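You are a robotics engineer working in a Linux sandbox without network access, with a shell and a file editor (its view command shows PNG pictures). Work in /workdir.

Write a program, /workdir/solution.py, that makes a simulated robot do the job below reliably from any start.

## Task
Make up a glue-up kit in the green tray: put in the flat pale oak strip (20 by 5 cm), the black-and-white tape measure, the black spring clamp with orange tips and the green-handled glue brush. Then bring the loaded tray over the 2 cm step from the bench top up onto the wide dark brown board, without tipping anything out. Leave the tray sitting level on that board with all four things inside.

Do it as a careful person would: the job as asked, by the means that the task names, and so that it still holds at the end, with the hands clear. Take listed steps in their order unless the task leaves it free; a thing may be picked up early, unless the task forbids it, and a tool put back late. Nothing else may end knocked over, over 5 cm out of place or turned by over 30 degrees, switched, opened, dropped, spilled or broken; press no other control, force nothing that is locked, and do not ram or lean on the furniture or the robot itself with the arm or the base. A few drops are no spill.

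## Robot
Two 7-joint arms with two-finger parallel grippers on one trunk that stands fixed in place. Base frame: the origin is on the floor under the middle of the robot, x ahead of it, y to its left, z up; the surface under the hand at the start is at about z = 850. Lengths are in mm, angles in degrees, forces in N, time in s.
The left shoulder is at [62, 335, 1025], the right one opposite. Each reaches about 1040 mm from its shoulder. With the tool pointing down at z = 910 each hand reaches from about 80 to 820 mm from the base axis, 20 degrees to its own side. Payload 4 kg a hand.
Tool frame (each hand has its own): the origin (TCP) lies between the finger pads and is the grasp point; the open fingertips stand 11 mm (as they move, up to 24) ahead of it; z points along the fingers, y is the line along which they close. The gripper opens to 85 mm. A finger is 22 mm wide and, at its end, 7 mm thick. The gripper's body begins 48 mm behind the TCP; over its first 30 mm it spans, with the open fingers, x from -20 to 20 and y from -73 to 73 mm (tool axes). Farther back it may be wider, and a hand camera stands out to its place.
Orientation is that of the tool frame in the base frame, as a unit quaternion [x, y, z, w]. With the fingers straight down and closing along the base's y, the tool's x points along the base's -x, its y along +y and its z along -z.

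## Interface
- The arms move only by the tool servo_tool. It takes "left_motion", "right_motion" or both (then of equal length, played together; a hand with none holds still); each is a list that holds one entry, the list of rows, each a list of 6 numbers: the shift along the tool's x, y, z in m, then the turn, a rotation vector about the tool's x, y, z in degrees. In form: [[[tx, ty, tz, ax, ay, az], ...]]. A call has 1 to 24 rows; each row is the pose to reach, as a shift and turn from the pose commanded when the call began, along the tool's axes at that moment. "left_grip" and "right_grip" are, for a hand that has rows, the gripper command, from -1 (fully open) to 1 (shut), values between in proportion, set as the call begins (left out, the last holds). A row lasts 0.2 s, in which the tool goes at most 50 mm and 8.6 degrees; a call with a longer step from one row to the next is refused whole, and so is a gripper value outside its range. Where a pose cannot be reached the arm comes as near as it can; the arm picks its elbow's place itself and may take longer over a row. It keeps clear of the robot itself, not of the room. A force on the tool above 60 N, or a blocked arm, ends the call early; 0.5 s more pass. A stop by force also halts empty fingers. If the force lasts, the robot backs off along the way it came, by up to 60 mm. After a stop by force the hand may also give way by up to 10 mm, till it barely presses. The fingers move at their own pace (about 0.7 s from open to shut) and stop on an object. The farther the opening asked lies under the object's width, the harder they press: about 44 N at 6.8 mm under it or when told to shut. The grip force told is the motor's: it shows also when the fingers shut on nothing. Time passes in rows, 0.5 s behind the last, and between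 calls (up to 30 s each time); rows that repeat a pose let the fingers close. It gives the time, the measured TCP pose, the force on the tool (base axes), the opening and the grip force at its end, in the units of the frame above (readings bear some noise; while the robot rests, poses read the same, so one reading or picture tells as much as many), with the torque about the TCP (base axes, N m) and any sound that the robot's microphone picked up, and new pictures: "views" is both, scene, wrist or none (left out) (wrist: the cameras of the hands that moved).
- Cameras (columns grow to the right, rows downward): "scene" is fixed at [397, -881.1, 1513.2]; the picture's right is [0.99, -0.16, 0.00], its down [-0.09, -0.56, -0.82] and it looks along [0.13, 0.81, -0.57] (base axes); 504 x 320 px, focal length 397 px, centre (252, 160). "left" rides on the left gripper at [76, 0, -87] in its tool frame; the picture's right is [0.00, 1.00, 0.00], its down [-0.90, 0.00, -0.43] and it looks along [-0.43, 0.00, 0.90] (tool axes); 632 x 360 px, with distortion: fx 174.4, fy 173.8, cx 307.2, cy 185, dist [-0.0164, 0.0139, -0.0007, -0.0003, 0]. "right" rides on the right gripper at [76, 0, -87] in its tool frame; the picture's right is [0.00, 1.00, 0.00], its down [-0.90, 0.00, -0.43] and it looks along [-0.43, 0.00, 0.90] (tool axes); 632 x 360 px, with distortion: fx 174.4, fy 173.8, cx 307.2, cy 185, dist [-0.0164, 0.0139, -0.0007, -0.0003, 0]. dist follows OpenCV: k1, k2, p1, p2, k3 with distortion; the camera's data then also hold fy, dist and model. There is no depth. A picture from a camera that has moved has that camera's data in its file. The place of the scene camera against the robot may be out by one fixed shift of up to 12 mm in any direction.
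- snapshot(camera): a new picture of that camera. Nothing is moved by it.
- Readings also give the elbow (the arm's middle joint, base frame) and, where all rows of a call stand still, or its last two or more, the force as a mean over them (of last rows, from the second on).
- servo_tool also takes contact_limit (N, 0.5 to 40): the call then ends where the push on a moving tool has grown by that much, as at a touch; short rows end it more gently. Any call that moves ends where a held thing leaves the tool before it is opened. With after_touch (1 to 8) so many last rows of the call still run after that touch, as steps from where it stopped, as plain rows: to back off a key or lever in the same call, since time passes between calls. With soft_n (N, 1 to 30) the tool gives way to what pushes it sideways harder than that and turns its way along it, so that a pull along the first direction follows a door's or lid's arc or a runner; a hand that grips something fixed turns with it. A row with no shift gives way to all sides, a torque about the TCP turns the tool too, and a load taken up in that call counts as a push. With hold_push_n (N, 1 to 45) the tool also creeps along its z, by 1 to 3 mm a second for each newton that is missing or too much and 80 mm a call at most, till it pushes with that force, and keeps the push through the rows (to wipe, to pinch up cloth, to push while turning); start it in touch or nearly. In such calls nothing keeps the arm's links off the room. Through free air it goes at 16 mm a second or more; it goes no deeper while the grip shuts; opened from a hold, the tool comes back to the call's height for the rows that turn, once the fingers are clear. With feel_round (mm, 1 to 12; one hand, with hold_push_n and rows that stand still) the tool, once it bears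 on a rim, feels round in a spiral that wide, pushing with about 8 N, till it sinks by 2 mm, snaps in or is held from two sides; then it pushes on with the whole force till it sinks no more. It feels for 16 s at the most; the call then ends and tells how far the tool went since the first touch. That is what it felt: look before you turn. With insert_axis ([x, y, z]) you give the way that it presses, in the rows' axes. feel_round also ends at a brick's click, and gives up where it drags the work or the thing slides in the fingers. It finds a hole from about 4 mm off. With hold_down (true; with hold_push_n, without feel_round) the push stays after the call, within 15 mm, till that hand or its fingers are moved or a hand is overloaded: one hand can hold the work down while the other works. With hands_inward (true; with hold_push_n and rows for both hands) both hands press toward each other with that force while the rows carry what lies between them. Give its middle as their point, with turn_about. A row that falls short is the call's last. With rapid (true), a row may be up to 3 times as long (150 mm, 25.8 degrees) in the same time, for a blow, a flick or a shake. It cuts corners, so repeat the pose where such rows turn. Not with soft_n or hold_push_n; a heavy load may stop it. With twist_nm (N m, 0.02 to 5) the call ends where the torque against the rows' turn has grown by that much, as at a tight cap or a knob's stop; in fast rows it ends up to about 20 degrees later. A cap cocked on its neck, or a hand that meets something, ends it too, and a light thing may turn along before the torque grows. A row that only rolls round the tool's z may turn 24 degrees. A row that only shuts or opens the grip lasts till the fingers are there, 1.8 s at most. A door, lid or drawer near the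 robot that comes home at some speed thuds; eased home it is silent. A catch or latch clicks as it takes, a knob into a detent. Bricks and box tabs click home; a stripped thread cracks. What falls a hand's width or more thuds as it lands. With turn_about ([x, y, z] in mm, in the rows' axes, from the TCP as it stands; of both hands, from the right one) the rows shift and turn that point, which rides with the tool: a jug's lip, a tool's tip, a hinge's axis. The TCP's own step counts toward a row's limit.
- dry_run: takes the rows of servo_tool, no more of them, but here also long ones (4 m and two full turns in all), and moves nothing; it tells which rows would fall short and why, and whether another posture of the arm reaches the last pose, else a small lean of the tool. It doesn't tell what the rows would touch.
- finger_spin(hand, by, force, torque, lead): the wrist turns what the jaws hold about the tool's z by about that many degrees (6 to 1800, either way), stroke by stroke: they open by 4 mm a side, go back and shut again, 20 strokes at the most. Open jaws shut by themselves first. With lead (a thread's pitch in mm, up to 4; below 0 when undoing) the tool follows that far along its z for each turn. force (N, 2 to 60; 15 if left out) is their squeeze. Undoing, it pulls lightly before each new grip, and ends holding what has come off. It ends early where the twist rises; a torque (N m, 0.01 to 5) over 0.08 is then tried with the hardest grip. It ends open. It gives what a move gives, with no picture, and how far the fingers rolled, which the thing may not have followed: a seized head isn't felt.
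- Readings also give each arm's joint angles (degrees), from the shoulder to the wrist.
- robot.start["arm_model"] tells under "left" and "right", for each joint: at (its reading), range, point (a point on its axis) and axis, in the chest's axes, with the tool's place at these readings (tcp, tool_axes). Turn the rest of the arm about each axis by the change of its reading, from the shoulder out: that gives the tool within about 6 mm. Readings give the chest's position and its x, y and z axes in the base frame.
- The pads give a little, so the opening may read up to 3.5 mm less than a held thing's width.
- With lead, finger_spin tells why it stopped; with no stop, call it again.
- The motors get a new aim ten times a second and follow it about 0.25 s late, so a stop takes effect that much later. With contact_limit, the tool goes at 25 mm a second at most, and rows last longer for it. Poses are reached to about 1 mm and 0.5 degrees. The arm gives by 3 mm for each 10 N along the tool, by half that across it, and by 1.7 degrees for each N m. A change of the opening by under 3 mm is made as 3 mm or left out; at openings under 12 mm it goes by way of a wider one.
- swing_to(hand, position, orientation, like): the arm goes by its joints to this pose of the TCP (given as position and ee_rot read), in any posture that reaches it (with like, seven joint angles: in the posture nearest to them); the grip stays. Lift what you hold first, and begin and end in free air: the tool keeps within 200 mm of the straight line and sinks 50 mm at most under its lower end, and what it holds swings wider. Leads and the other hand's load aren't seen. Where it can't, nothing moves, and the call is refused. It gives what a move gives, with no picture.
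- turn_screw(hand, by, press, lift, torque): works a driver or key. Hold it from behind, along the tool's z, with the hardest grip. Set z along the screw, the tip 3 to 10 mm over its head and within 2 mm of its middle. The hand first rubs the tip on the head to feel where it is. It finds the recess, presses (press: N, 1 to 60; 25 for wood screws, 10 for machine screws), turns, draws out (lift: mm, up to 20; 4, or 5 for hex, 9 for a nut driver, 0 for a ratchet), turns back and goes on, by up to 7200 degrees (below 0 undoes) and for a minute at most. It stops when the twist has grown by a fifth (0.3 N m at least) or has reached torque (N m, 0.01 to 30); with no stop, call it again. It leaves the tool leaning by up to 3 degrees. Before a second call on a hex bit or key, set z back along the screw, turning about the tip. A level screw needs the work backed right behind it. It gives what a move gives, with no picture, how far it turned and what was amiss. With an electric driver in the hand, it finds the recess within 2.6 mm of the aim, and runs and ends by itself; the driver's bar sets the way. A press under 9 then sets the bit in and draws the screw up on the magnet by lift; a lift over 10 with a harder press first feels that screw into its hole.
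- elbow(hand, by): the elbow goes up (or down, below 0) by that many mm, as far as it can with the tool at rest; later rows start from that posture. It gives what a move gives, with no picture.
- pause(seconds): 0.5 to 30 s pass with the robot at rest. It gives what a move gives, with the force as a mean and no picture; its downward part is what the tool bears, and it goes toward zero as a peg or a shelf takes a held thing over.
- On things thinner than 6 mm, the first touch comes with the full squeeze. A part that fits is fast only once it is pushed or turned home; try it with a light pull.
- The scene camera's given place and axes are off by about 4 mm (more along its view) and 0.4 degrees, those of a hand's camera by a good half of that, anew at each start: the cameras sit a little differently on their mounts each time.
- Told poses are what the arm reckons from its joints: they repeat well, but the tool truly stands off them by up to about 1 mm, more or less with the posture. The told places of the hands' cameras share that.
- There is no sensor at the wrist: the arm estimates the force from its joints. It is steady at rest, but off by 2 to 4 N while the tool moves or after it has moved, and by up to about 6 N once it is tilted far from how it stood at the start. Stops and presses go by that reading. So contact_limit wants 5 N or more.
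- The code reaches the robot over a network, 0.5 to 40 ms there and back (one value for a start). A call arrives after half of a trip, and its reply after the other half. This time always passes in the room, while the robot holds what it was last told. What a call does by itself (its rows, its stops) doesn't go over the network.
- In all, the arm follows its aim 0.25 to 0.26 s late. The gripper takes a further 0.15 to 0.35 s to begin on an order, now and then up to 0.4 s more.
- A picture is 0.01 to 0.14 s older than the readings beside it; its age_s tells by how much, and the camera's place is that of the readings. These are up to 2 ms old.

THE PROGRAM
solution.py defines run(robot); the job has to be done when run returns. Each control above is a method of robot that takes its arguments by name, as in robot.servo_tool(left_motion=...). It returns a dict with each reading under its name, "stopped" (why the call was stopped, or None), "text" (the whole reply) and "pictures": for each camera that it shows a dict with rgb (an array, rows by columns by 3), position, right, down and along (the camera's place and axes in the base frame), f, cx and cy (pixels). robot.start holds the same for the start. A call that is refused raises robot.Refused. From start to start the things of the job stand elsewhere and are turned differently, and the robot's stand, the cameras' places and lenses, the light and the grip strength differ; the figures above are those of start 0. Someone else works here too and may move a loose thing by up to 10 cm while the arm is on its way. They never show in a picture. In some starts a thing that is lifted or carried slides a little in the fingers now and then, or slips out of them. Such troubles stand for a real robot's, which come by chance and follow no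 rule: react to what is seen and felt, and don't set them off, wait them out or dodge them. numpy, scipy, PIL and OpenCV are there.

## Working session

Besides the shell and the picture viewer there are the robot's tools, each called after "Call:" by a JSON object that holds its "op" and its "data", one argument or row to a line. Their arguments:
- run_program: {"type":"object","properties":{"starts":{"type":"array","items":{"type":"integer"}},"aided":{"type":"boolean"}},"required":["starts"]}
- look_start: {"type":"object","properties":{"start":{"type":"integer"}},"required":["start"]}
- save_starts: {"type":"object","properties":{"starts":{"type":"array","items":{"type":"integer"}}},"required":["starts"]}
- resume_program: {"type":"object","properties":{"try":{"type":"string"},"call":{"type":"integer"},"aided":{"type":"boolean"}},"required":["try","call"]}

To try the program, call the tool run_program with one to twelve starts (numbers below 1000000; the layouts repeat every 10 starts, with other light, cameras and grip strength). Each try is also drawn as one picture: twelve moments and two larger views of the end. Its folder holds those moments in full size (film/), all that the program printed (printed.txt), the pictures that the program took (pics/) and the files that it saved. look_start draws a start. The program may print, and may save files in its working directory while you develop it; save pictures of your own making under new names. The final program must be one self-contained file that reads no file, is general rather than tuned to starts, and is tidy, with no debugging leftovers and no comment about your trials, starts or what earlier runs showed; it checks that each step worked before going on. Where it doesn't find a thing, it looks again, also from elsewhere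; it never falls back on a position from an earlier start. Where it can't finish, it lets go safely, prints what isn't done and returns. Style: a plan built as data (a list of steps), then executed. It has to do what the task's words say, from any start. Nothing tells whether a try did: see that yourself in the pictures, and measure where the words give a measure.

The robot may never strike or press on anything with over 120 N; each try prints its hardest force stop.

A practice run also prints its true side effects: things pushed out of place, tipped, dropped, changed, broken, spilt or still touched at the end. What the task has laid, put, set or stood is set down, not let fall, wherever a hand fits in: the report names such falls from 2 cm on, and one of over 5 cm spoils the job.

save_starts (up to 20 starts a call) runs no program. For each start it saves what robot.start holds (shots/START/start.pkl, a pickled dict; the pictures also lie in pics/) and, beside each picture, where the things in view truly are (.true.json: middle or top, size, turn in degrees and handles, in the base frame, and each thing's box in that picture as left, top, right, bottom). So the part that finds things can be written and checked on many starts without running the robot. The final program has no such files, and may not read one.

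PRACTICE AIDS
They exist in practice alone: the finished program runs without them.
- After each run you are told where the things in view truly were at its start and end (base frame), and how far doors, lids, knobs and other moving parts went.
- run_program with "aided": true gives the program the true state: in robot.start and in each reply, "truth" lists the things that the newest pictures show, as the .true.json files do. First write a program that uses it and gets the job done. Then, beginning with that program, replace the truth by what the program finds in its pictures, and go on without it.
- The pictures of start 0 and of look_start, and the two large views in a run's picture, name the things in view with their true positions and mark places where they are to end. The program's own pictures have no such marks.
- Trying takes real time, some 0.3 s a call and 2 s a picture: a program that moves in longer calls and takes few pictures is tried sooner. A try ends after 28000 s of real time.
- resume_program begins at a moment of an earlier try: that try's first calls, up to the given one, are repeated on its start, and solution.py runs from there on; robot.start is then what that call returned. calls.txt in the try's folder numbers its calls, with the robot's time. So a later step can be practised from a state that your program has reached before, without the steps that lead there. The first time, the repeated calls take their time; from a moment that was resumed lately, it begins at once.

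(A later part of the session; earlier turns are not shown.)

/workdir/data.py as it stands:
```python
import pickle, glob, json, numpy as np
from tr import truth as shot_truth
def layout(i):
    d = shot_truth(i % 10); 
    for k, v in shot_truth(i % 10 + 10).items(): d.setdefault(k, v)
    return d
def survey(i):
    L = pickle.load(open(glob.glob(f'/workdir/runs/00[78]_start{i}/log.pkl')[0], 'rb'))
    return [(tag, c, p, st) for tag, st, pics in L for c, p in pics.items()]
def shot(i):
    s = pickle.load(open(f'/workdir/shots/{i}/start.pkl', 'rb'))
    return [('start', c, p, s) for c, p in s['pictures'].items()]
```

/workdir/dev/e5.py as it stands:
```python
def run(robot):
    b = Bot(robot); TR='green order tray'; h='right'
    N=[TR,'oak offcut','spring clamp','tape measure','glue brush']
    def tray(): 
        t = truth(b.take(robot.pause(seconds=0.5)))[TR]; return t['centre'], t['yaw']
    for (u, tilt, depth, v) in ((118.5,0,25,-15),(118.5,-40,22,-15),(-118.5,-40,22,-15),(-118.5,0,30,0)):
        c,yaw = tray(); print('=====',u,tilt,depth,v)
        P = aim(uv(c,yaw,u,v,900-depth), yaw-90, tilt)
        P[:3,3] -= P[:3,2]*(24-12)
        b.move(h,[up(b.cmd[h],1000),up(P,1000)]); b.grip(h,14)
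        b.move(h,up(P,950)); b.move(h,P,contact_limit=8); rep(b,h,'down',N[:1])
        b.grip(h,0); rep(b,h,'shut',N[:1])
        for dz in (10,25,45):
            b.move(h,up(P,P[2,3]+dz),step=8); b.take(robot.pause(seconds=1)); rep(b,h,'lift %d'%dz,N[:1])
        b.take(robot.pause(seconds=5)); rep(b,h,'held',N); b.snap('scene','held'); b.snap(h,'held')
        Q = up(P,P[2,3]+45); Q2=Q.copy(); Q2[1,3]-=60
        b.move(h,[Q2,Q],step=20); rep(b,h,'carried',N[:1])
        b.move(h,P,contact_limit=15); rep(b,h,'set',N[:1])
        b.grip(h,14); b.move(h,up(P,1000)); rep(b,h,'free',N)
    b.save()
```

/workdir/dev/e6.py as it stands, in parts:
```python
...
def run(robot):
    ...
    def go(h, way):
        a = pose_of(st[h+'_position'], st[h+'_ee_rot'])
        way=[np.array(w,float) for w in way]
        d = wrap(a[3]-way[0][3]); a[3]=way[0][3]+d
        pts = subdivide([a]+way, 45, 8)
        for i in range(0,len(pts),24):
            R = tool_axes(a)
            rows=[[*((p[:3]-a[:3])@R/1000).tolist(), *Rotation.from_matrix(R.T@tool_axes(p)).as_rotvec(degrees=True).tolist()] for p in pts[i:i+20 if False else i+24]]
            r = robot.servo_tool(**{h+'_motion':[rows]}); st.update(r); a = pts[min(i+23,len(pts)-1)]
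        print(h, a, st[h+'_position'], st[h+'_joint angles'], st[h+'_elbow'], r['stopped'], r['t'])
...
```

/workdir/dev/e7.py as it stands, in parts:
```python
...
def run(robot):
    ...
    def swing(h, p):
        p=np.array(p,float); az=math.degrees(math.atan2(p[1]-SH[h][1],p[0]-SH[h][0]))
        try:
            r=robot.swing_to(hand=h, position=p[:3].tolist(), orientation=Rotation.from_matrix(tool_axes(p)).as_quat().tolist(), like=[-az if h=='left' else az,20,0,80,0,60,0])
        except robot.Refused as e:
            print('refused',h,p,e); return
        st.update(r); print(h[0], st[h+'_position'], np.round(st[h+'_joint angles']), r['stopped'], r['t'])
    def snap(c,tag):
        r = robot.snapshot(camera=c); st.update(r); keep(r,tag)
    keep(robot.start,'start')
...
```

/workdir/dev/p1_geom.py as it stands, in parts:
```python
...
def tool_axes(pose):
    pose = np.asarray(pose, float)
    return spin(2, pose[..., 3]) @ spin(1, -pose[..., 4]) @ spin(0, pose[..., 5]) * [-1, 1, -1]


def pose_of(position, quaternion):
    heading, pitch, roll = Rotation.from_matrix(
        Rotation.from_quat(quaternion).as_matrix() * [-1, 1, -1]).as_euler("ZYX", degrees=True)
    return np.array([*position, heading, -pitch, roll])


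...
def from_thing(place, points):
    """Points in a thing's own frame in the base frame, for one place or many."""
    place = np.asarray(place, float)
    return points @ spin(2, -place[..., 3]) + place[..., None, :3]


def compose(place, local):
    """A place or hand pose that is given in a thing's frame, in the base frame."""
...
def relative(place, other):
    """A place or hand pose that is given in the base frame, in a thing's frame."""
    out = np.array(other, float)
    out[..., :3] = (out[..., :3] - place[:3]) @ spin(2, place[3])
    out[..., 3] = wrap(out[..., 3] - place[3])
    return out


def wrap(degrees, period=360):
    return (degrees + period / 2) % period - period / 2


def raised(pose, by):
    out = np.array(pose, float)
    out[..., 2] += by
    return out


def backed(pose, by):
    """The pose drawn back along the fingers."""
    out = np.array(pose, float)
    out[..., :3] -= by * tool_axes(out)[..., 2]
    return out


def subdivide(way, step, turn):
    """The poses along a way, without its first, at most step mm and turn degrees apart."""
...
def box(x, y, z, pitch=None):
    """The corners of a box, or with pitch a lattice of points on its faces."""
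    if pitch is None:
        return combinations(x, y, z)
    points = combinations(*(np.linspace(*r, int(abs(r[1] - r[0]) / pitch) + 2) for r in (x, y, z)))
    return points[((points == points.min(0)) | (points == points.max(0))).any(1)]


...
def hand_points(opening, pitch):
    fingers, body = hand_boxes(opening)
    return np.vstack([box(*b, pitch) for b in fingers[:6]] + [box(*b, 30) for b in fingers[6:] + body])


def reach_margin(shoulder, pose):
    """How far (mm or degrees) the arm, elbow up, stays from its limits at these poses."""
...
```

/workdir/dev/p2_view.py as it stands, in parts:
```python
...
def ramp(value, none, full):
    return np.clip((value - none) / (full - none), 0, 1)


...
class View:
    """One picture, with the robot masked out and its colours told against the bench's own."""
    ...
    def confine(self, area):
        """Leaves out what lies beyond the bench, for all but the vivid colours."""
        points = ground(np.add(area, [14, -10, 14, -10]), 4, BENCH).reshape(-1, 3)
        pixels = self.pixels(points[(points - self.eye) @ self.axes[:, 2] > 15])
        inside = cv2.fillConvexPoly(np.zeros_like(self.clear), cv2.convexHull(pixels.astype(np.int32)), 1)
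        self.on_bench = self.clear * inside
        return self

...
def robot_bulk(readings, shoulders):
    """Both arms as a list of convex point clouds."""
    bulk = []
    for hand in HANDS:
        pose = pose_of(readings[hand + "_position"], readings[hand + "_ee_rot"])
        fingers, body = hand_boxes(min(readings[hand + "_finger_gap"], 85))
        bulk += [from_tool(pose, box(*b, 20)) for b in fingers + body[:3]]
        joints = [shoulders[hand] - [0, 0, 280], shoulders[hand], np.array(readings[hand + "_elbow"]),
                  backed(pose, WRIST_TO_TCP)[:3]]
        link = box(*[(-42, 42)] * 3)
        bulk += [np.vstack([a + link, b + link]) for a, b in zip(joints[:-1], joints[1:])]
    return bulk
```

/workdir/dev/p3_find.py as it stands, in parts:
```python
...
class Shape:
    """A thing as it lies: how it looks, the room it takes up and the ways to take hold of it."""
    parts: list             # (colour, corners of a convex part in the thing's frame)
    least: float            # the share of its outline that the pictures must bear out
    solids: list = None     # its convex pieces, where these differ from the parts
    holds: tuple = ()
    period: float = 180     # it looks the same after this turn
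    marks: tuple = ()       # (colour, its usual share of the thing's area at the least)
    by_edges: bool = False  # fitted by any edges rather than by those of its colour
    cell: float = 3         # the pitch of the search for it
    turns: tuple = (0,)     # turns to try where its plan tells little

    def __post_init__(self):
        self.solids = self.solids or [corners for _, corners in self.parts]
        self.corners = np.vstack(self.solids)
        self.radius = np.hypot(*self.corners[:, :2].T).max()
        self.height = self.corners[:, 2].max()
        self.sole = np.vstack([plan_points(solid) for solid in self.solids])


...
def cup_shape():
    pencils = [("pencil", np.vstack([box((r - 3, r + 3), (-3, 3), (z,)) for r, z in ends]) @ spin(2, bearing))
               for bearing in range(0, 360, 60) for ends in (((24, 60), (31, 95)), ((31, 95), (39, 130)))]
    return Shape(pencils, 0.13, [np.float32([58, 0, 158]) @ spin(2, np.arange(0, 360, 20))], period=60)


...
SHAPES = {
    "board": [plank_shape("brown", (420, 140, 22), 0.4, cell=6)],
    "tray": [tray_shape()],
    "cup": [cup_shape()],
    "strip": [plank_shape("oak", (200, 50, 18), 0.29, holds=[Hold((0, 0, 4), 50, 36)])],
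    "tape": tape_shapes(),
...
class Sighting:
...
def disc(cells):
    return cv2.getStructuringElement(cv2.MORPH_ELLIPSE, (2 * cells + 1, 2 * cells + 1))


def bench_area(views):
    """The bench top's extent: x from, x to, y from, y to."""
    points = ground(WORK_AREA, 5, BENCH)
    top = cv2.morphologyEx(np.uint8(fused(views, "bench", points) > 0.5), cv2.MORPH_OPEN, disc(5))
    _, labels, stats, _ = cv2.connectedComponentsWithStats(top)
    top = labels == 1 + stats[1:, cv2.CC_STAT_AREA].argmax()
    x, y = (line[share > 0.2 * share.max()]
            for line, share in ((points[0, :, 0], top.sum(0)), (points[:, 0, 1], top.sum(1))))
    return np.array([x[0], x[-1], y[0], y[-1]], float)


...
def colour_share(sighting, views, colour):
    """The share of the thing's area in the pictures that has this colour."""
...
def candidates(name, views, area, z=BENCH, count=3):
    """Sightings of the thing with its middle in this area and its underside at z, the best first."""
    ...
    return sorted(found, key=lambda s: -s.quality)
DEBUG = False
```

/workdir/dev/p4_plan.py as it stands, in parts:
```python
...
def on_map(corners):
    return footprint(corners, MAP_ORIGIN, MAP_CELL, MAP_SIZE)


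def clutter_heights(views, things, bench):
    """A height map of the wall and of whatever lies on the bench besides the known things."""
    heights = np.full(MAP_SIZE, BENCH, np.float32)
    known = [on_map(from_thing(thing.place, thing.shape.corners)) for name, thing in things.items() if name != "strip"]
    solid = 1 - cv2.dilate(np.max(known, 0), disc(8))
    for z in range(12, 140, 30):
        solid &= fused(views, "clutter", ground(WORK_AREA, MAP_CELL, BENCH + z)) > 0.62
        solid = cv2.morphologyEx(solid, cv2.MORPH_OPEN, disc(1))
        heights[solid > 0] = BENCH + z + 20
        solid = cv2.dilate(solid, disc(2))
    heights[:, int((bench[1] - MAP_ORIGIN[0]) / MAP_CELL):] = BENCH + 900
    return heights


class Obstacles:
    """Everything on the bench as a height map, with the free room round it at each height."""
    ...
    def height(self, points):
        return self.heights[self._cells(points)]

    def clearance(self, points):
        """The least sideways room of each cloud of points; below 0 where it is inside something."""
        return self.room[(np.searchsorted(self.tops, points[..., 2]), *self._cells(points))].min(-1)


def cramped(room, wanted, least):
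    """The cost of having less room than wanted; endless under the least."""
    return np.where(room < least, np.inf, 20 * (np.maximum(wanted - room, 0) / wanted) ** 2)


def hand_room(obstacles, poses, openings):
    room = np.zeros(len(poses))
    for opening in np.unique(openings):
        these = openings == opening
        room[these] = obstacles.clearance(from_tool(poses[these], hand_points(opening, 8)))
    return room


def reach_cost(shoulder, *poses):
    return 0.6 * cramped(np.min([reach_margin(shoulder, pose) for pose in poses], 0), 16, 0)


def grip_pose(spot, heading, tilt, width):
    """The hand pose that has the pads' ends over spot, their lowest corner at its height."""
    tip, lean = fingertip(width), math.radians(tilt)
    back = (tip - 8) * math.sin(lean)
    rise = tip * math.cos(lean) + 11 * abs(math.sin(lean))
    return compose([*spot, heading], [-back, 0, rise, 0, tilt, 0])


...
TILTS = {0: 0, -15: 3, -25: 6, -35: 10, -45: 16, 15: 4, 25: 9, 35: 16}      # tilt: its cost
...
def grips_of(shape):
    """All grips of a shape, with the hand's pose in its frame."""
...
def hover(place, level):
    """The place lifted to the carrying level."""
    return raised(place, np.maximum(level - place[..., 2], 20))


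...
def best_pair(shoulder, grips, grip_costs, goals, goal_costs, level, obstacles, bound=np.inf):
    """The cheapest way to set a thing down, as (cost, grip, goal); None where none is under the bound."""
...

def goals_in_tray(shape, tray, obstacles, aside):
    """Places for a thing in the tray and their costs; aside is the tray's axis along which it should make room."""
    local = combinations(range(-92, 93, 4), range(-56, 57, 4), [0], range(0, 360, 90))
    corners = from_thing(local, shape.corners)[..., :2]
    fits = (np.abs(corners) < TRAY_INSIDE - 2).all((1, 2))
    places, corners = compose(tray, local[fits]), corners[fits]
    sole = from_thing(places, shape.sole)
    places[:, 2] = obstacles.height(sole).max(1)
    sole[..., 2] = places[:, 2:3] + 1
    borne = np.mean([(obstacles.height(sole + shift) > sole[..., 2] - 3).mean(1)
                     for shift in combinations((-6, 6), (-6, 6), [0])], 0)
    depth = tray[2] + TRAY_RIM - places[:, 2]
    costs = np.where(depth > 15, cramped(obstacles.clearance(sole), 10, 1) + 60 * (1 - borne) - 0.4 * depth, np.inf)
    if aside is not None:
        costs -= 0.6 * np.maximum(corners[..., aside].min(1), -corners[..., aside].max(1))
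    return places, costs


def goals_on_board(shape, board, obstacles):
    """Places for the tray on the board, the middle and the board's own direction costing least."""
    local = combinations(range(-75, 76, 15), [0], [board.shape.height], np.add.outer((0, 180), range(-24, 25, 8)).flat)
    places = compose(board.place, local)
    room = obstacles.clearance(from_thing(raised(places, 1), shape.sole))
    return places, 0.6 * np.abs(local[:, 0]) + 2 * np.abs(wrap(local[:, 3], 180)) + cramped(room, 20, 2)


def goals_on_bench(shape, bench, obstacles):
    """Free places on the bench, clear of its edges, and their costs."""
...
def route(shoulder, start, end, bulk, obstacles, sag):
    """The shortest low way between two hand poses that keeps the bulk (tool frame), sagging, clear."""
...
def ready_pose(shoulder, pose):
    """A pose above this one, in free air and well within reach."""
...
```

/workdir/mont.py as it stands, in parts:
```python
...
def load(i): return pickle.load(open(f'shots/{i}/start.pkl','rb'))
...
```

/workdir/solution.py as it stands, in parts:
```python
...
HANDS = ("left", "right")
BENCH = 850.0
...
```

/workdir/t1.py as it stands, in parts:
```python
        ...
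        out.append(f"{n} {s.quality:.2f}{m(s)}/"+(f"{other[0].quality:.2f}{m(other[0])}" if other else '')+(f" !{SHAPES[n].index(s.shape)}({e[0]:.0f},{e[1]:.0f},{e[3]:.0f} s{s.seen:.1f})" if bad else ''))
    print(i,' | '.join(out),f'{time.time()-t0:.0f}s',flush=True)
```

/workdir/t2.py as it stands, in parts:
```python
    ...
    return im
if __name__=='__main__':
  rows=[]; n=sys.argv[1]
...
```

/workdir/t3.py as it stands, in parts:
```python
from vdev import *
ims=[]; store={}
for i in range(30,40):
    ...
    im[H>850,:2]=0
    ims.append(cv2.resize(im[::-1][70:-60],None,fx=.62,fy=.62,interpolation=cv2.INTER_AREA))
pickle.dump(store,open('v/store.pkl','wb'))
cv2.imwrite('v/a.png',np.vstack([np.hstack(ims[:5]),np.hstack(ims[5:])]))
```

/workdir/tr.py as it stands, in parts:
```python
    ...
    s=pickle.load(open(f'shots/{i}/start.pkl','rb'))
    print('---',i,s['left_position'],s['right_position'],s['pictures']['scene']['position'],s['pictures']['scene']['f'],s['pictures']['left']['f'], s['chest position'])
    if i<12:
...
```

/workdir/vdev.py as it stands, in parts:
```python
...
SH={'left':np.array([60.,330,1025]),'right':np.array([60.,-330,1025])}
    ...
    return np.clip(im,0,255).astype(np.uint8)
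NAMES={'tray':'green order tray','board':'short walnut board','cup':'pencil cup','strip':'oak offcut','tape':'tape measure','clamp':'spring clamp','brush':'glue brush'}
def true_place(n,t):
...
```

View /workdir/v/a.png

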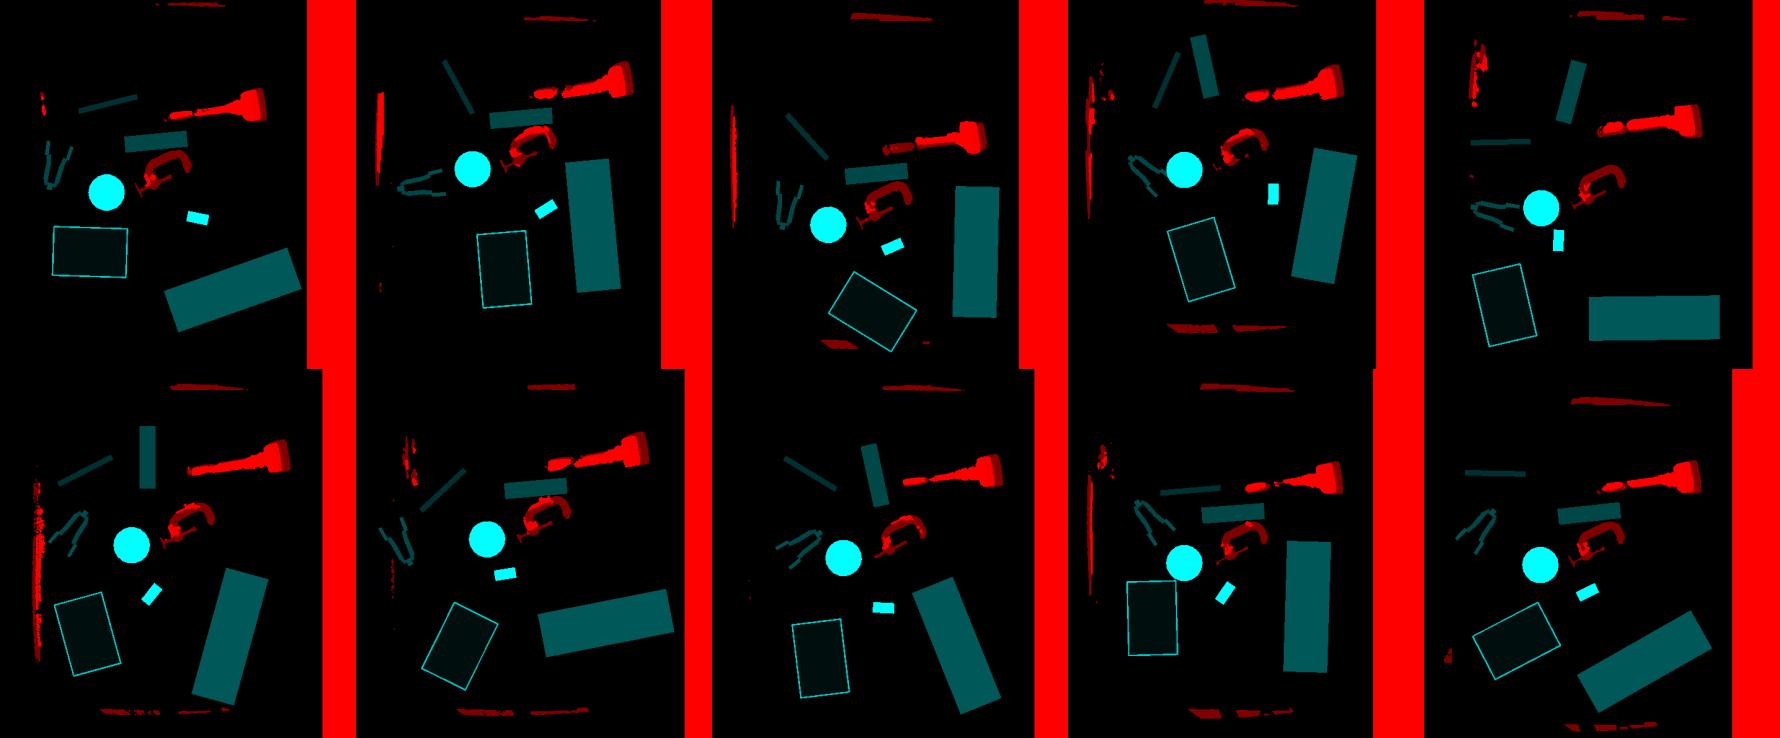

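```bash
cd /workdir; python3 - <<'EOF'
s=open('dev/p3_find.py').read()
s=s.replace('share > 0.2 * share.max()','share > 0.08 * share.max()').replace('[58, 0, 158]','[53, 0, 158]')
open('dev/p3_find.py','w').write(s)
s=open('dev/p4_plan.py').read()
s=s.replace('''    solid = 1 - cv2.dilate(np.max(known, 0), disc(8))
''','''    solid = on_map(box(bench[:2] + [45, 0], bench[2:] + [45, -45], [0])) & ~cv2.dilate(np.max(known, 0), disc(8))
''')
open('dev/p4_plan.py','w').write(s)
EOF
cat > dev/p5_job.py <<'EOF'

# ---------------------------------------------------------------- the robot

class Setback(Exception):
    """A step went otherwise than planned."""


class Rig:
    """The robot's controls, in terms of hand poses."""

    def __init__(self, robot):
        self.robot, self.readings = robot, dict(robot.start)
        chest = np.array(robot.start["chest position"])
        self.shoulders = {"left": chest + [60, 330, 0], "right": chest + [60, -330, 0]}

    def call(self, control, **arguments):
        try:
            reply = getattr(self.robot, control)(**arguments)
        except self.robot.Refused as refusal:
            raise Setback(f"{control} was refused: {refusal}") from refusal
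        self.readings.update(reply)
        return reply

    def pose(self, hand):
        return pose_of(self.readings[hand + "_position"], self.readings[hand + "_ee_rot"])

    def gap(self, hand):
        return self.readings[hand + "_finger_gap"]

    def view(self, camera):
        picture = self.call("snapshot", camera=camera)["pictures"][camera]
        return View(picture, robot_bulk(self.readings, self.shoulders))

    def grip(self, hand, opening):
        self.call("servo_tool", **{hand + "_motion": [[[0.0] * 6] * 3],
                                   hand + "_grip": float(np.clip(1 - opening / 42.5, -1, 1))})

    def swing(self, hand, pose):
        """Goes through free air, into the posture that has the elbow up."""
        x, y, _ = pose[:3] - self.shoulders[hand]
        bearing = math.degrees(math.atan2(y, x)) * (-1 if hand == "left" else 1)
        reply = self.call("swing_to", hand=hand, position=pose[:3].tolist(), like=[bearing, 20, 0, 80, 0, 60, 0],
                          orientation=Rotation.from_matrix(tool_axes(pose)).as_quat().tolist())
        if reply["stopped"]:
            raise Setback(reply["stopped"])

    def move(self, hand, way, step=34, touch=None):
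        """Follows the poses, step mm to a row. With touch (N), tells whether a touch ended the move."""
        way = np.array([self.pose(hand), *way], float)
        way[:, 3] = np.unwrap(way[:, 3], period=360)
        poses = subdivide(way, step, step / 5)
        options = {"contact_limit": touch} if touch else {}
        for part in np.array_split(poses, math.ceil(len(poses) / 24)):
            here = self.pose(hand)
            axes = tool_axes(here)
            rows = np.hstack([(part[:, :3] - here[:3]) @ axes / 1000,
                              Rotation.from_matrix(axes.T @ tool_axes(part)).as_rotvec(degrees=True)])
            stopped = self.call("servo_tool", **{hand + "_motion": [rows.tolist()]}, **options)["stopped"]
            if stopped and touch and "force" in stopped:
                return True
            if stopped:
                raise Setback(stopped)
            if apart(self.pose(hand), part[-1]) > 14:
                raise Setback(f"the {hand} hand fell short")
        return False


def apart(a, b):
    """How far two places or poses lie apart, a degree counting as a millimetre."""
    return np.linalg.norm([*(a - b)[:3], *wrap((a - b)[3:])])


# ---------------------------------------------------------------- the job

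ITEMS = ("strip", "tape", "clamp", "brush")
ASIDE = {"strip": 1, "tape": 0}     # the tray's axis along which an item makes room for the others
PARK = {"left": np.array([300, 560, 1130, 220, 0, 0.0]), "right": np.array([240, -590, 1130, 125, 0, 0.0])}
STATIONS = ({"left": [(420, 300, 180), (680, 300, 180)], "right": [(420, -230, 180), (680, -230, 180)]},
            {"left": [(330, 120, 120), (600, 420, 270)], "right": [(600, -60, 230), (400, -380, 90)]})


@dataclasses.dataclass
class Move:
    """A thing's way from where it lies to a goal, with one grip of one hand."""
    name: str
    hand: str
    grip: np.void
    goal: np.ndarray
    final: bool     # the goal is where the thing is to end, not a stop on the way


class Job:
    def __init__(self, robot):
        self.rig = Rig(robot)
        self.things = {}        # name: its latest sighting
        self.bench = self.clutter = None
        self.surveyed = self.reviewed = False
        self.out = set(HANDS)   # the hands that are not parked
        self.held = None        # the move whose thing is in the hand
        self.misses = []        # hand poses from which a grasp has failed

    # ---- what is known

    def in_tray(self, name):
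        thing = self.things[name]
        corners = from_thing(relative(self.things["tray"].place, thing.place), thing.shape.corners)
        return bool((np.abs(corners[:, :2]) < TRAY_INSIDE + 7).all() and corners[:, 2].min() < TRAY_RIM - 10)

    def contents(self):
        return [name for name in ITEMS if name in self.things and self.in_tray(name)]

    def on_board(self):
        u, v, z, yaw = relative(self.things["board"].place, self.things["tray"].place)
        return abs(u) < 95 and abs(v) < 20 and z > 15 and abs(wrap(yaw, 180)) < 30

    def strip_gap(self):
        """The room between the strip and the tray's nearer long wall."""
        strip = self.things["strip"]
        v = from_thing(relative(self.things["tray"].place, strip.place), strip.shape.corners)[:, 1]
        return TRAY_INSIDE[1] - 50 - max(v.min(), -v.max())

    def obstacles(self, without=None):
        gone = [without, *(self.contents() if without == "tray" else ())]
        return Obstacles(self.clutter, [thing for name, thing in self.things.items() if name not in gone])

    def note(self, name, sighting):
        """Takes a thing's new place; what is in the tray goes with the tray."""
        if name == "tray" and name in self.things:
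            old = self.things[name].place
            sighting.place[3] = old[3] + wrap(sighting.place[3] - old[3], 180)
            for item in self.contents():
                self.things[item].place = compose(sighting.place, relative(old, self.things[item].place))
        self.things[name] = sighting

    # ---- looking

    def supports(self, name):
        """What the thing may lie on besides the bench, the topmost first, each with its top's height."""
        names = [] if name in ("board", "cup") else ["board"] if name == "tray" else ["strip", "tray", "board"]
        found = [(other, self.things[other]) for other in names if other != name and other in self.things]
        return [(thing, thing.place[2] + (TRAY_FLOOR if other == "tray" else thing.shape.height))
                for other, thing in found if other != "strip" or "tray" in self.things and self.in_tray(other)]

    def locate(self, name, views, radius=None):
        """Looks for the thing within radius of its last place, or all over the bench; tells whether it is found."""
        area = self.bench if radius is None else overlap(self.bench, around(self.things[name].place, radius))
        supports = self.supports(name)
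        found = []
        for support, z in [*supports, (None, BENCH)]:
            where = area if support is None else overlap(area, around(support.place, support.shape.radius))
            if min(where[1] - where[0], where[3] - where[2]) > 10:
                found += [sighting for sighting in find(name, views, where, z)
                          if support is next((under for under, _ in supports if over(sighting, under)), None)]
        if found:
            self.note(name, max(found, key=lambda sighting: sighting.quality))
        return bool(found)

    def look(self, hand, needed, also=()):
        """Finds these things again from where the hand is; the needed ones have to be seen."""
        views = [self.rig.view(hand).confine(self.bench)]
        for name in (*needed, *also):
            if self.locate(name, views[:1], 135) or name in also:
                continue
            views = views[1:] and views or views + [self.rig.view("scene").confine(self.bench)]
            if not self.locate(name, views, 250):
                self.surveyed = False
                raise Setback(f"the {name} is not to be seen")

    def survey(self):
        """Looks over the whole bench with both hands' cameras, from further stations if anything is missing."""
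        views = []
        for stations in STATIONS:
            for hand in HANDS:
                self.use(hand)
                for x, y, heading in stations[hand]:
                    self.rig.swing(hand, np.array([x, y, FREE_AIR, heading, -25, 0]))
                    views.append(self.rig.view(hand))
            self.use(None)
            views.append(self.rig.view("scene"))
            self.bench = bench_area(views)
            views = [view.confine(self.bench) for view in views]
            missing = [name for name in SHAPES if not self.locate(name, views)]
            if not missing:
                break
        missing = [name for name in missing if name != "cup" and not ("tray" in self.things and name in self.contents())]
        if missing:
            raise Setback("not found: " + ", ".join(missing))
        self.clutter = clutter_heights([view for view in views if view.on_hand], self.things, self.bench)
        self.surveyed = True

    # ---- getting about

    def use(self, hand):
        """Parks any other hand and brings this one into free air."""
        for other in sorted(self.out):
            pose = self.rig.pose(other)
            if pose[2] < FREE_AIR - 10:
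                self.travel(other, ready_pose(self.rig.shoulders[other], pose))
            if other != hand:
                self.rig.swing(other, PARK[other])
                self.out.remove(other)
        self.out.update([hand] if hand else [])

    def travel(self, hand, pose):
        """Takes the hand, and what it holds, round everything on the bench to this pose."""
        bulk, step, sag, name = hand_points(round(min(self.rig.gap(hand), 85)), 12), 34, 12, None
        if self.held:
            name, grip = self.held.name, self.held.grip["pose"]
            bulk = np.vstack([bulk, (self.things[name].shape.sole - grip[:3]) @ tool_axes(grip)])
            step, sag = (16, 14) if name == "tray" else (24, 24)
        way = route(self.rig.shoulders[hand], self.rig.pose(hand), pose, bulk, self.obstacles(name), sag)
        if way is None:
            raise Setback(f"there is no free way for the {hand} hand")
        self.rig.move(hand, way, step)
        if apart(self.rig.pose(hand), pose) > 1.5:
            self.rig.move(hand, [pose], step)

    def reach(self, hand, pose, opening):
        """Brings the empty hand, with this opening, to a pose over the bench."""
        if self.out != {hand} or apart(self.rig.pose(hand), pose) > 160:
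            self.use(hand)
            self.rig.swing(hand, ready_pose(self.rig.shoulders[hand], pose))
        self.rig.grip(hand, opening)
        self.travel(hand, pose)

    # ---- planning

    def level(self, name):
        """The height at which a thing's underside is carried."""
        if name == "tray":
            return BENCH + self.things["board"].shape.height + 24
        return self.things["tray"].place[2] + TRAY_RIM + 32

    def goals(self, name, obstacles):
        shape = self.things[name].shape
        if name == "tray":
            return goals_on_board(shape, self.things["board"], obstacles)
        return goals_in_tray(shape, self.things["tray"].place, obstacles, ASIDE.get(name))

    def pick_costs(self, name, hand, grips, obstacles):
        place = self.things[name].place
        costs = pick_costs(self.rig.shoulders[hand], place, grips, self.level(name), obstacles)
        for miss in self.misses:
            costs += 15 * ramp(np.linalg.norm((compose(place, grips["pose"]) - miss)[:, :3], axis=1), 40, 0)
        return costs

    def plan(self, name):
        """The best move to where the thing is to end; failing that, to a place on the bench from which there is one."""
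        shape, level = self.things[name].shape, self.level(name)
        grips, at_pick, at_goal = grips_of(shape), self.obstacles(), self.obstacles(name)
        picks = {hand: self.pick_costs(name, hand, grips, at_pick) for hand in HANDS}

        def cheapest(goals, final, bound):
            move = None
            for hand in HANDS:
                best = best_pair(self.rig.shoulders[hand], grips, picks[hand], *goals, level, at_goal, bound)
                if best:
                    bound, move = best[0], Move(name, hand, *best[1:], final)
            return move

        goals = self.goals(name, at_goal)
        move = cheapest(goals, True, np.inf)
        if not move:
            places, costs = goals_on_bench(shape, self.bench, at_goal)
            onward = [onward_costs(shoulder, places, grips, *goals, level, at_goal)
                      for shoulder in self.rig.shoulders.values()]
            move = cheapest((places, costs + np.min(onward, 0)), False, np.inf)
        if not move:
            raise Setback(f"neither hand can bring the {name} to its place")
        return move

    def aim(self, move, goals, obstacles):
        """Gives the move the best of these goals for the grip it has, the nearer the better."""
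        places, costs = goals
        costs = costs + 0.03 * np.array([apart(place, move.goal) for place in places])
        best = best_pair(self.rig.shoulders[move.hand], np.array([move.grip]), np.zeros(1), places, costs,
                         self.level(move.name), obstacles)
        if best:
            move.goal = best[2]
        return bool(best)

    # ---- handling

    def approach(self, name):
        """Plans a move and brings the hand up to the thing, till that is seen where the plan has it."""
        for _ in range(4):
            move, planned = self.plan(name), self.things[name]
            before = planned.place.copy()
            self.reach(move.hand, backed(compose(before, move.grip["pose"]), LOOK_BACK), move.grip["opening"])
            self.look(move.hand, [name], ["cup"] if "cup" in self.things else [])
            thing = self.things[name]
            thing.place[3] = before[3] + wrap(thing.place[3] - before[3], thing.shape.period)
            if (thing.shape is planned.shape and apart(thing.place, before) < 16
                    and self.pick_costs(name, move.hand, np.array([move.grip]), self.obstacles())[0] < np.inf):
                return move
        raise Setback(f"the {name} is not where it was seen")

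    def grasp(self, move):
        hand, thing = move.hand, self.things[move.name]
        pose = compose(thing.place, move.grip["pose"])
        self.reviewed = False
        self.rig.move(hand, [backed(pose, 70)])
        self.rig.move(hand, [pose], 8, touch=10)
        if apart(self.rig.pose(hand), pose) > 6:
            self.misses.append(pose)
            raise Setback(f"a finger met something on the way to the {move.name}")
        self.rig.grip(hand, 0)
        if not self.gripping(move):
            self.misses.append(pose)
            raise Setback(f"the fingers did not close on the {move.name} as they should")
        self.held = move
        self.rig.move(hand, [compose(hover(thing.place, self.level(move.name)), move.grip["pose"])], 12)
        self.check_hold()

    def gripping(self, move):
        width = move.grip["width"]
        return abs(self.rig.gap(move.hand) - width) < (2.2 if width < 6 else 3 + 0.1 * width)

    def check_hold(self):
        if not self.gripping(self.held):
            raise Setback(f"the {self.held.name} has slipped")

    def carry(self, move):
        """Brings the held thing over its goal, till that is seen to be still the right place."""
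        for _ in range(4):
            self.travel(move.hand, compose(hover(move.goal, self.level(move.name)), move.grip["pose"]))
            self.check_hold()
            if not move.final:
                return
            self.look(move.hand, ["board" if move.name == "tray" else "tray"])
            before, obstacles = move.goal, self.obstacles(move.name)
            if not self.aim(move, self.goals(move.name, obstacles), obstacles):
                break
            if apart(move.goal, before) < 20:
                return
        raise Setback(f"there is no place for the {move.name} with this grip")

    def set_down(self, move):
        pose = compose(move.goal, move.grip["pose"])
        self.rig.move(move.hand, [compose(hover(move.goal, self.level(move.name)), move.grip["pose"])], 12)
        for _ in range(2):
            self.rig.move(move.hand, [raised(pose, -22)], 5, touch=12 if move.name == "tray" else 7)
            if self.rig.pose(move.hand)[2] < pose[2] + 3:
                break
        if self.rig.pose(move.hand)[2] > pose[2] + 16:
            raise Setback(f"the {move.name} met something above its place")
        self.let_go(move, move.goal)

    def let_go(self, move, place):
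        """Opens the hand, draws it away and notes where the thing should lie now."""
        self.rig.grip(move.hand, max(self.rig.gap(move.hand), move.grip["width"]) + RELEASE)
        self.held = None
        self.note(move.name, Sighting(self.things[move.name].shape, place.copy()))
        above = raised(self.rig.pose(move.hand), hover(place, self.level(move.name))[2] - place[2])
        self.rig.move(move.hand, [above], 12)
        self.rig.move(move.hand, [backed(above, 50)])

    def look_again(self, hand, name):
        """Finds a thing that has been handled, and with it the tray and what is in it."""
        needed = ["board", "tray"] if name == "tray" else [name]
        also = [other for other in self.contents() if other != name]
        if name != "tray" and self.in_tray(name):
            needed.insert(0, "tray")
        self.look(hand, needed, also)

    def recover(self):
        """After a setback: puts down what is still held, frees the hand and has the bench looked over."""
        move = self.held
        if move:
            grip = move.grip["pose"]
            pose = self.rig.pose(move.hand)
            place = compose([*pose[:3], pose[3] - grip[3]], [*-grip[:3], 0])
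            place[2] = BENCH
            if self.gripping(move):
                obstacles = self.obstacles(move.name)
                move.goal, move.final = place, False
                self.rig.move(move.hand, [[*pose[:2], max(pose[2], self.level(move.name) + grip[2]), *pose[3:]]], 12)
                if self.aim(move, goals_on_bench(self.things[move.name].shape, self.bench, obstacles), obstacles):
                    self.carry(move)
                self.set_down(move)
            else:
                self.held = None
                self.note(move.name, Sighting(self.things[move.name].shape, place))
        for hand in self.out:
            pose = self.rig.pose(hand)
            if pose[2] < 960:
                self.rig.grip(hand, self.rig.gap(hand) + 10)
                self.rig.move(hand, [[*pose[:2], 965, *pose[3:]]], 12)
        self.surveyed = False

    # ---- the steps

    def bring(self, name):
        """One move of a thing toward where it is to end."""
        move = self.approach(name)
        self.grasp(move)
        self.carry(move)
        self.set_down(move)
        self.look_again(move.hand, name)

    def slide_strip(self):
        """Pushes the strip up to the tray's long wall with shut fingers, to leave room for the other things."""
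        tray, strip = self.things["tray"].place, self.things["strip"]
        local = relative(tray, strip.place)
        side = math.copysign(1, local[1])
        start, end = side * (TRAY_INSIDE[1] - 50 - self.strip_gap() - 22), side * (TRAY_INSIDE[1] - 50 - 8)
        obstacles, options = self.obstacles("strip"), []
        for hand, heading, tilt in itertools.product(HANDS, range(0, 360, 90), TILTS):
            gap = 0 if heading % 180 == 0 else 3 + 0.1 * abs(tilt)
            way = np.array([compose(tray, grip_pose([local[0], v - side * gap, 10], heading, tilt, 0))
                            for v in (start, end)])
            cost = (TILTS[tilt] + gap + cramped(hand_room(obstacles, way, np.zeros(2)), 8, 0).max()
                    + reach_cost(self.rig.shoulders[hand], way, raised(way, 90)).max() + 5 * (hand not in self.out))
            options.append((cost, hand, way))
        cost, hand, (first, last) = min(options, key=lambda option: option[0])
        if cost < np.inf:
            self.reach(hand, raised(first, 90), 0)
            if not self.rig.move(hand, [first], 8, touch=8):
                self.rig.move(hand, [last], 5, touch=10)
            self.rig.move(hand, [first, raised(first, 90), backed(raised(first, 90), 40)], 12)
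            self.rig.grip(hand, 60)
            self.look_again(hand, "strip")

    def review(self):
        """Takes both hands clear and sees that the tray still stands where it was put."""
        self.use(None)
        before = self.things["tray"]
        if self.locate("tray", [self.rig.view("scene").confine(self.bench)], 135):
            self.surveyed = apart(self.things["tray"].place, before.place) < 40
            self.note("tray", before)
        self.reviewed = self.surveyed


@dataclasses.dataclass(eq=False)
class Step:
    text: str
    act: object
    done: object
    tries: int = 7
    needed: bool = True


def packing(name, text):
    return Step(f"put the {text} in the tray", lambda job: job.bring(name), lambda job: job.in_tray(name))


PLAN = [
    Step("find the things on the bench", Job.survey, lambda job: job.surveyed, tries=16),
    packing("strip", "oak strip"),
    Step("slide the strip to the tray's side", Job.slide_strip,
         lambda job: job.strip_gap() < 8 or len(job.contents()) > 1, tries=2, needed=False),
    packing("tape", "tape measure"),
    packing("clamp", "spring clamp"),
    packing("brush", "glue brush"),
    Step("bring the tray up onto the board", lambda job: job.bring("tray"), Job.on_board),
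    Step("take the hands clear and look at the result", Job.review, lambda job: job.reviewed),
]


def run(robot):
    """Works at the first step that isn't done, till all are or one has used up its tries."""
    job, tried = Job(robot), collections.Counter()
    while True:
        step = next((step for step in PLAN if not step.done(job) and (step.needed or tried[step] < step.tries)), None)
        if step is None:
            print("Done: the tray stands on the board with all four things in it.")
            return
        if tried[step] == step.tries:
            break
        tried[step] += 1
        try:
            step.act(job)
        except Setback as setback:
            print(f"Setback while trying to {step.text}: {setback}")
            job.recover()
    job.use(None)
    for step in PLAN[PLAN.index(step):]:
        if step.needed:
            print("Not done:", step.text)
EOF
python3 - <<'EOF'
s=open('/workdir/dev/p4_plan.py').read()
s=s.replace('''def goals_in_tray(''','''def onward_costs(shoulder, places, grips, goals, goal_costs, level, obstacles):
    """For each place, about what the move from there to the best goal would cost this arm."""
    costs = np.full(len(places), np.inf)
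    for grip in grips[(grips["opening"] == grips["opening"].min()) & (grips["cost"] <= max(TILTS.values()))]:
        best = best_pair(shoulder, np.array([grip]), np.array([grip["cost"]]), goals, goal_costs, level, obstacles)
        if best:
            poses = compose(places, grip["pose"])
            costs = np.minimum(costs, best[0] + reach_cost(shoulder, poses, backed(poses, LOOK_BACK),
                                                           compose(hover(places, level), grip["pose"])))
    return costs


def goals_in_tray(''')
open('/workdir/dev/p4_plan.py','w').write(s)
s=open('/workdir/dev/p3_find.py').read()
s=s.replace('''DEBUG = False
''','''

def find(name, views, area, z):
    """The sightings of a thing that the views bear out well enough."""
    return [sighting for sighting in candidates(name, views, area, z)
            if sighting.quality > sighting.shape.least and sighting.seen > 0.3
            and all(colour_share(sighting, views, colour) > share / 2 for colour, share in sighting.shape.marks)]


def around(place, radius):
    return np.repeat(place[:2], 2) + np.array([-1, 1, -1, 1]) * radius


def overlap(a, b):
    return np.where([True, False, True, False], np.maximum(a, b), np.minimum(a, b))


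def over(thing, support):
    """Whether a thing's middle lies within the other's plan."""
    return bool((np.abs(relative(support.place, thing.place)[:2]) < support.shape.corners.max(0)[:2]).all())
DEBUG = False
''')
open('/workdir/dev/p3_find.py','w').write(s)
EOF
python3 t3.py > /dev/null
cat > t4.py <<'EOF'
# offline planning with a stand-in robot that reaches every pose
from vdev import *
import sys, vdev
store=pickle.load(open('v/store.pkl','rb'))
class Fake:
    shoulders=SH
    def __init__(s): s.p={h:PARK[h].copy() for h in HANDS}; s.g={h:85 for h in HANDS}; s.width=None; s.notes=[]
    def pose(s,h): p=s.p[h].copy(); p[3]=wrap(p[3]); return p
    def gap(s,h): return s.g[h]
    def grip(s,h,o): s.g[h]=min(85,o) if o>0 or s.width is None else s.width
    def swing(s,h,p):
        m=reach_margin(SH[h],p)
        if m<0: s.notes.append(f'swing{m:.0f}')
        s.p[h]=np.array(p,float)
    def move(s,h,way,step=34,touch=None):
        way=np.array([s.p[h],*way],float); way[:,3]=np.unwrap(way[:,3],period=360)
        if touch and abs(way[-1][2]-s.goalz+22)<1e-6: way[-1][2]+=22
        m=reach_margin(SH[h],subdivide(way,20,5)).min()
        if m<-1: s.notes.append(f'move{m:.0f}')
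        if len(way)==6 and np.abs(way[3]-(way[1]+way[5])/2).max()>1: s.notes.append('via'+str(np.round(way[3][:3]).astype(int).tolist()))
        s.p[h]=way[-1]; return False
class Sim(Job):
    def __init__(s,i,jit=None):
        A,H,T=store[i]; s.rig=Fake(); s.rig.goalz=0; s.bench,s.clutter=A,H; s.things={n:Sighting(SHAPES[n][k],p.copy()) for n,(k,p) in T.items()}
        s.surveyed=True; s.reviewed=False; s.out=set(); s.held=None; s.misses=[]; s.txt=[]
    def look(s,*a): pass
    def review(s): s.use(None); s.reviewed=True
    def grasp(s,m):
        s.rig.width=m.grip['width']; th=s.things[m.name]; O=s.obstacles()
        p=compose(th.place,m.grip['pose']); s.room=hand_room(O,p[None],np.array([m.grip['opening']]))[0]; s.m0=reach_margin(SH[m.hand],p); super().grasp(m); s.rig.width=None
    def set_down(s,m):
        p=compose(m.goal,m.grip['pose']); s.rig.goalz=p[2]; g=m.grip['pose']; O=s.obstacles(m.name)
        ref=s.things['board' if m.name=='tray' else 'tray'].place
        I=lambda x:','.join(f'{v:.0f}' for v in x)
        s.txt.append(f"{m.name:5} {m.hand[0]} g({I(g[[0,1,3,4]])}) o{m.grip['opening']-m.grip['width']:.0f} r{s.room:.0f} m{s.m0:.0f}/{reach_margin(SH[m.hand],p):.0f} ->{'' if m.final else 'RELAY'}({I(relative(ref,m.goal) if m.final else m.goal)}) r{hand_room(O,p[None],np.array([m.grip['width']+8]))[0]:.0f}/{O.clearance(from_thing(raised(m.goal,1),s.things[m.name].shape.sole)):.0f} {' '.join(s.rig.notes)}"); s.rig.notes=[]
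        super().set_down(m)
    def slide_strip(s):
        super().slide_strip(); t=s.things['tray'].place; l=relative(t,s.things['strip'].place); l[1]=np.sign(l[1])*51; s.things['strip'].place=compose(t,l)
def go(job):
    tried=collections.Counter()
    while (step:=next((st for st in PLAN if not st.done(job)),None)) and tried[step]<3:
        tried[step]+=1
        try: (job.review() if step.act is Job.review else job.slide_strip() if step.act is Job.slide_strip else step.act(job))
        except Setback as e: job.txt.append('SETBACK '+step.text+' '+str(e)); break
if __name__=='__main__':
  for i in map(int,sys.argv[1:]):
    t0=time.time(); job=Sim(i); go(job); print(i,f'{time.time()-t0:.0f}s'); print('\n'.join('   '+t for t in job.txt),flush=True)
EOF
python3 t4.py 0 1 2 3 4 > a.txt 2>&1 & python3 t4.py 5 6 7 8 9 > b.txt 2>&1; wait; cat a.txt b.txt
```

```text
0 2s
   SETBACK put the oak strip in the tray there is no free way for the left hand
1 2s
   SETBACK put the oak strip in the tray there is no free way for the left hand
2 7s
   strip r g(-15,0,180,-15) o12 r6 m47/30 ->(4,-32,4,-180) r2/13 via[690, 60, 1009]
   tape  r g(0,0,0,0) o22 r9 m35/44 ->(80,24,4,90) r6/14 
   clamp r g(19,0,180,0) o22 r12 m18/49 ->(-28,28,4,-180) r2/6 via[410, -500, 1076]
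   brush r g(-5,0,0,0) o22 r10 m39/20 ->(4,-44,22,-180) r8/16 via[340, -150, 1079]
   tray  r g(-118,9,90,-35) o22 r9 m50/11 ->(0,0,22,0) r116/56 
3 5s
   strip l g(0,0,0,0) o22 r10 m42/33 ->(4,32,4,0) r2/12 via[200, 130, 957]
   tape  l g(11,0,0,-45) o22 r10 m18/46 ->(76,-28,4,90) r8/14 move-4 move-4 via[690, -10, 980]
   clamp r g(19,0,180,0) o22 r11 m45/45 ->(-24,-28,4,-180) r2/6 via[480, -220, 956]
   brush l g(-5,0,180,0) o22 r10 m30/33 ->(8,44,22,-180) r8/12 via[270, 130, 959]
   tray  r g(-118,12,90,-45) o22 r10 m3/23 ->(0,0,22,0) r174/68 move-11 via[550, -220, 942]
4 5s
   strip l g(-3,0,180,-15) o22 r10 m40/44 ->(4,32,4,-180) r2/12 via[270, -10, 959]
   tape  l g(0,0,0,0) o22 r8 m35/35 ->(76,-24,4,90) r8/15 via[480, -80, 1100]
   clamp r g(19,0,0,0) o22 r11 m32/29 ->(-28,-28,4,-180) r2/6 via[410, -360, 1006]
   brush r g(-5,0,180,0) o22 r10 m46/30 ->(8,44,22,-180) r8/12 via[200, -80, 959]
   tray  r g(-118,0,90,0) o22 r10 m33/29 ->(0,0,22,0) r198/196 
5 6s
   strip l g(0,0,0,0) o22 r10 m44/45 ->(-4,32,4,0) r2/12 via[340, 200, 957]
   tape  r g(0,0,180,0) o22 r10 m46/37 ->(80,-24,4,-90) r6/15 
   clamp l g(19,0,0,0) o22 r11 m28/41 ->(-32,-28,4,0) r2/6 via[410, -220, 1006]
   brush l g(-5,0,0,0) o22 r9 m28/41 ->(-8,44,22,0) r8/12 via[200, -10, 959]
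   tray  r g(-118,-10,90,-15) o22 r8 m14/21 ->(0,0,22,0) r198/190 
6 6s
   strip l g(-39,0,180,-15) o12 r6 m27/49 ->(4,32,4,-180) r2/12 via[340, 410, 959]
   tape  r g(0,0,0,0) o12 r4 m42/35 ->(-76,-28,4,90) r8/14 
   clamp r g(19,0,0,0) o22 r12 m37/34 ->(24,-28,4,-180) r2/6 
   brush l g(-5,0,0,0) o22 r10 m28/38 ->(4,44,22,-180) r7/16 via[410, -80, 959]
   tray  r g(-9,-78,180,-35) o22 r6 m33/34 ->(0,0,22,0) r198/122 
7 5s
   strip l g(3,0,0,-15) o22 r10 m47/50 ->(4,-32,4,0) r2/12 via[270, 130, 959]
   tape  r g(0,0,0,0) o22 r10 m39/36 ->(-76,28,4,90) r8/14 
   clamp l g(13,0,0,0) o22 r10 m34/35 ->(32,28,4,0) r2/6 
   brush l g(-1,0,0,-15) o22 r10 m13/43 ->(8,-44,22,0) r8/12 via[340, 130, 961]
   tray  r g(118,7,90,-25) o22 r10 m5/34 ->(0,0,22,0) r198/138 
8 5s
   strip l g(-36,0,180,0) o22 r10 m48/13 ->(8,40,4,0) r2/8 via[340, 130, 957]
   tape  r g(0,0,180,0) o22 r10 m43/34 ->(-80,-16,4,-90) r6/8 
   clamp l g(19,0,0,0) o22 r11 m27/21 ->(28,-28,4,-180) r2/6 via[270, 60, 956]
   brush l g(-5,0,180,0) o22 r10 m36/50 ->(4,44,22,-180) r8/16 via[340, 200, 959]
   tray  l g(118,-2,90,-45) o22 r10 m29/25 ->(0,0,22,0) r188/100 via[550, -150, 942]
9 6s
   strip l g(-12,0,180,0) o12 r6 m50/45 ->(4,32,4,0) r2/12 via[200, 130, 1077]
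   tape  r g(0,0,180,0) o22 r10 m40/40 ->(76,-20,4,90) r8/12 
   clamp l g(19,0,0,0) o22 r11 m25/34 ->(-28,-28,4,-180) r2/6 via[340, -220, 956]
   brush l g(-5,0,0,0) o22 r10 m25/44 ->(4,44,22,-180) r8/16 via[270, 60, 959]
   tray  r g(-118,0,270,0) o22 r9 m28/33 ->(0,0,22,0) r198/140 
```

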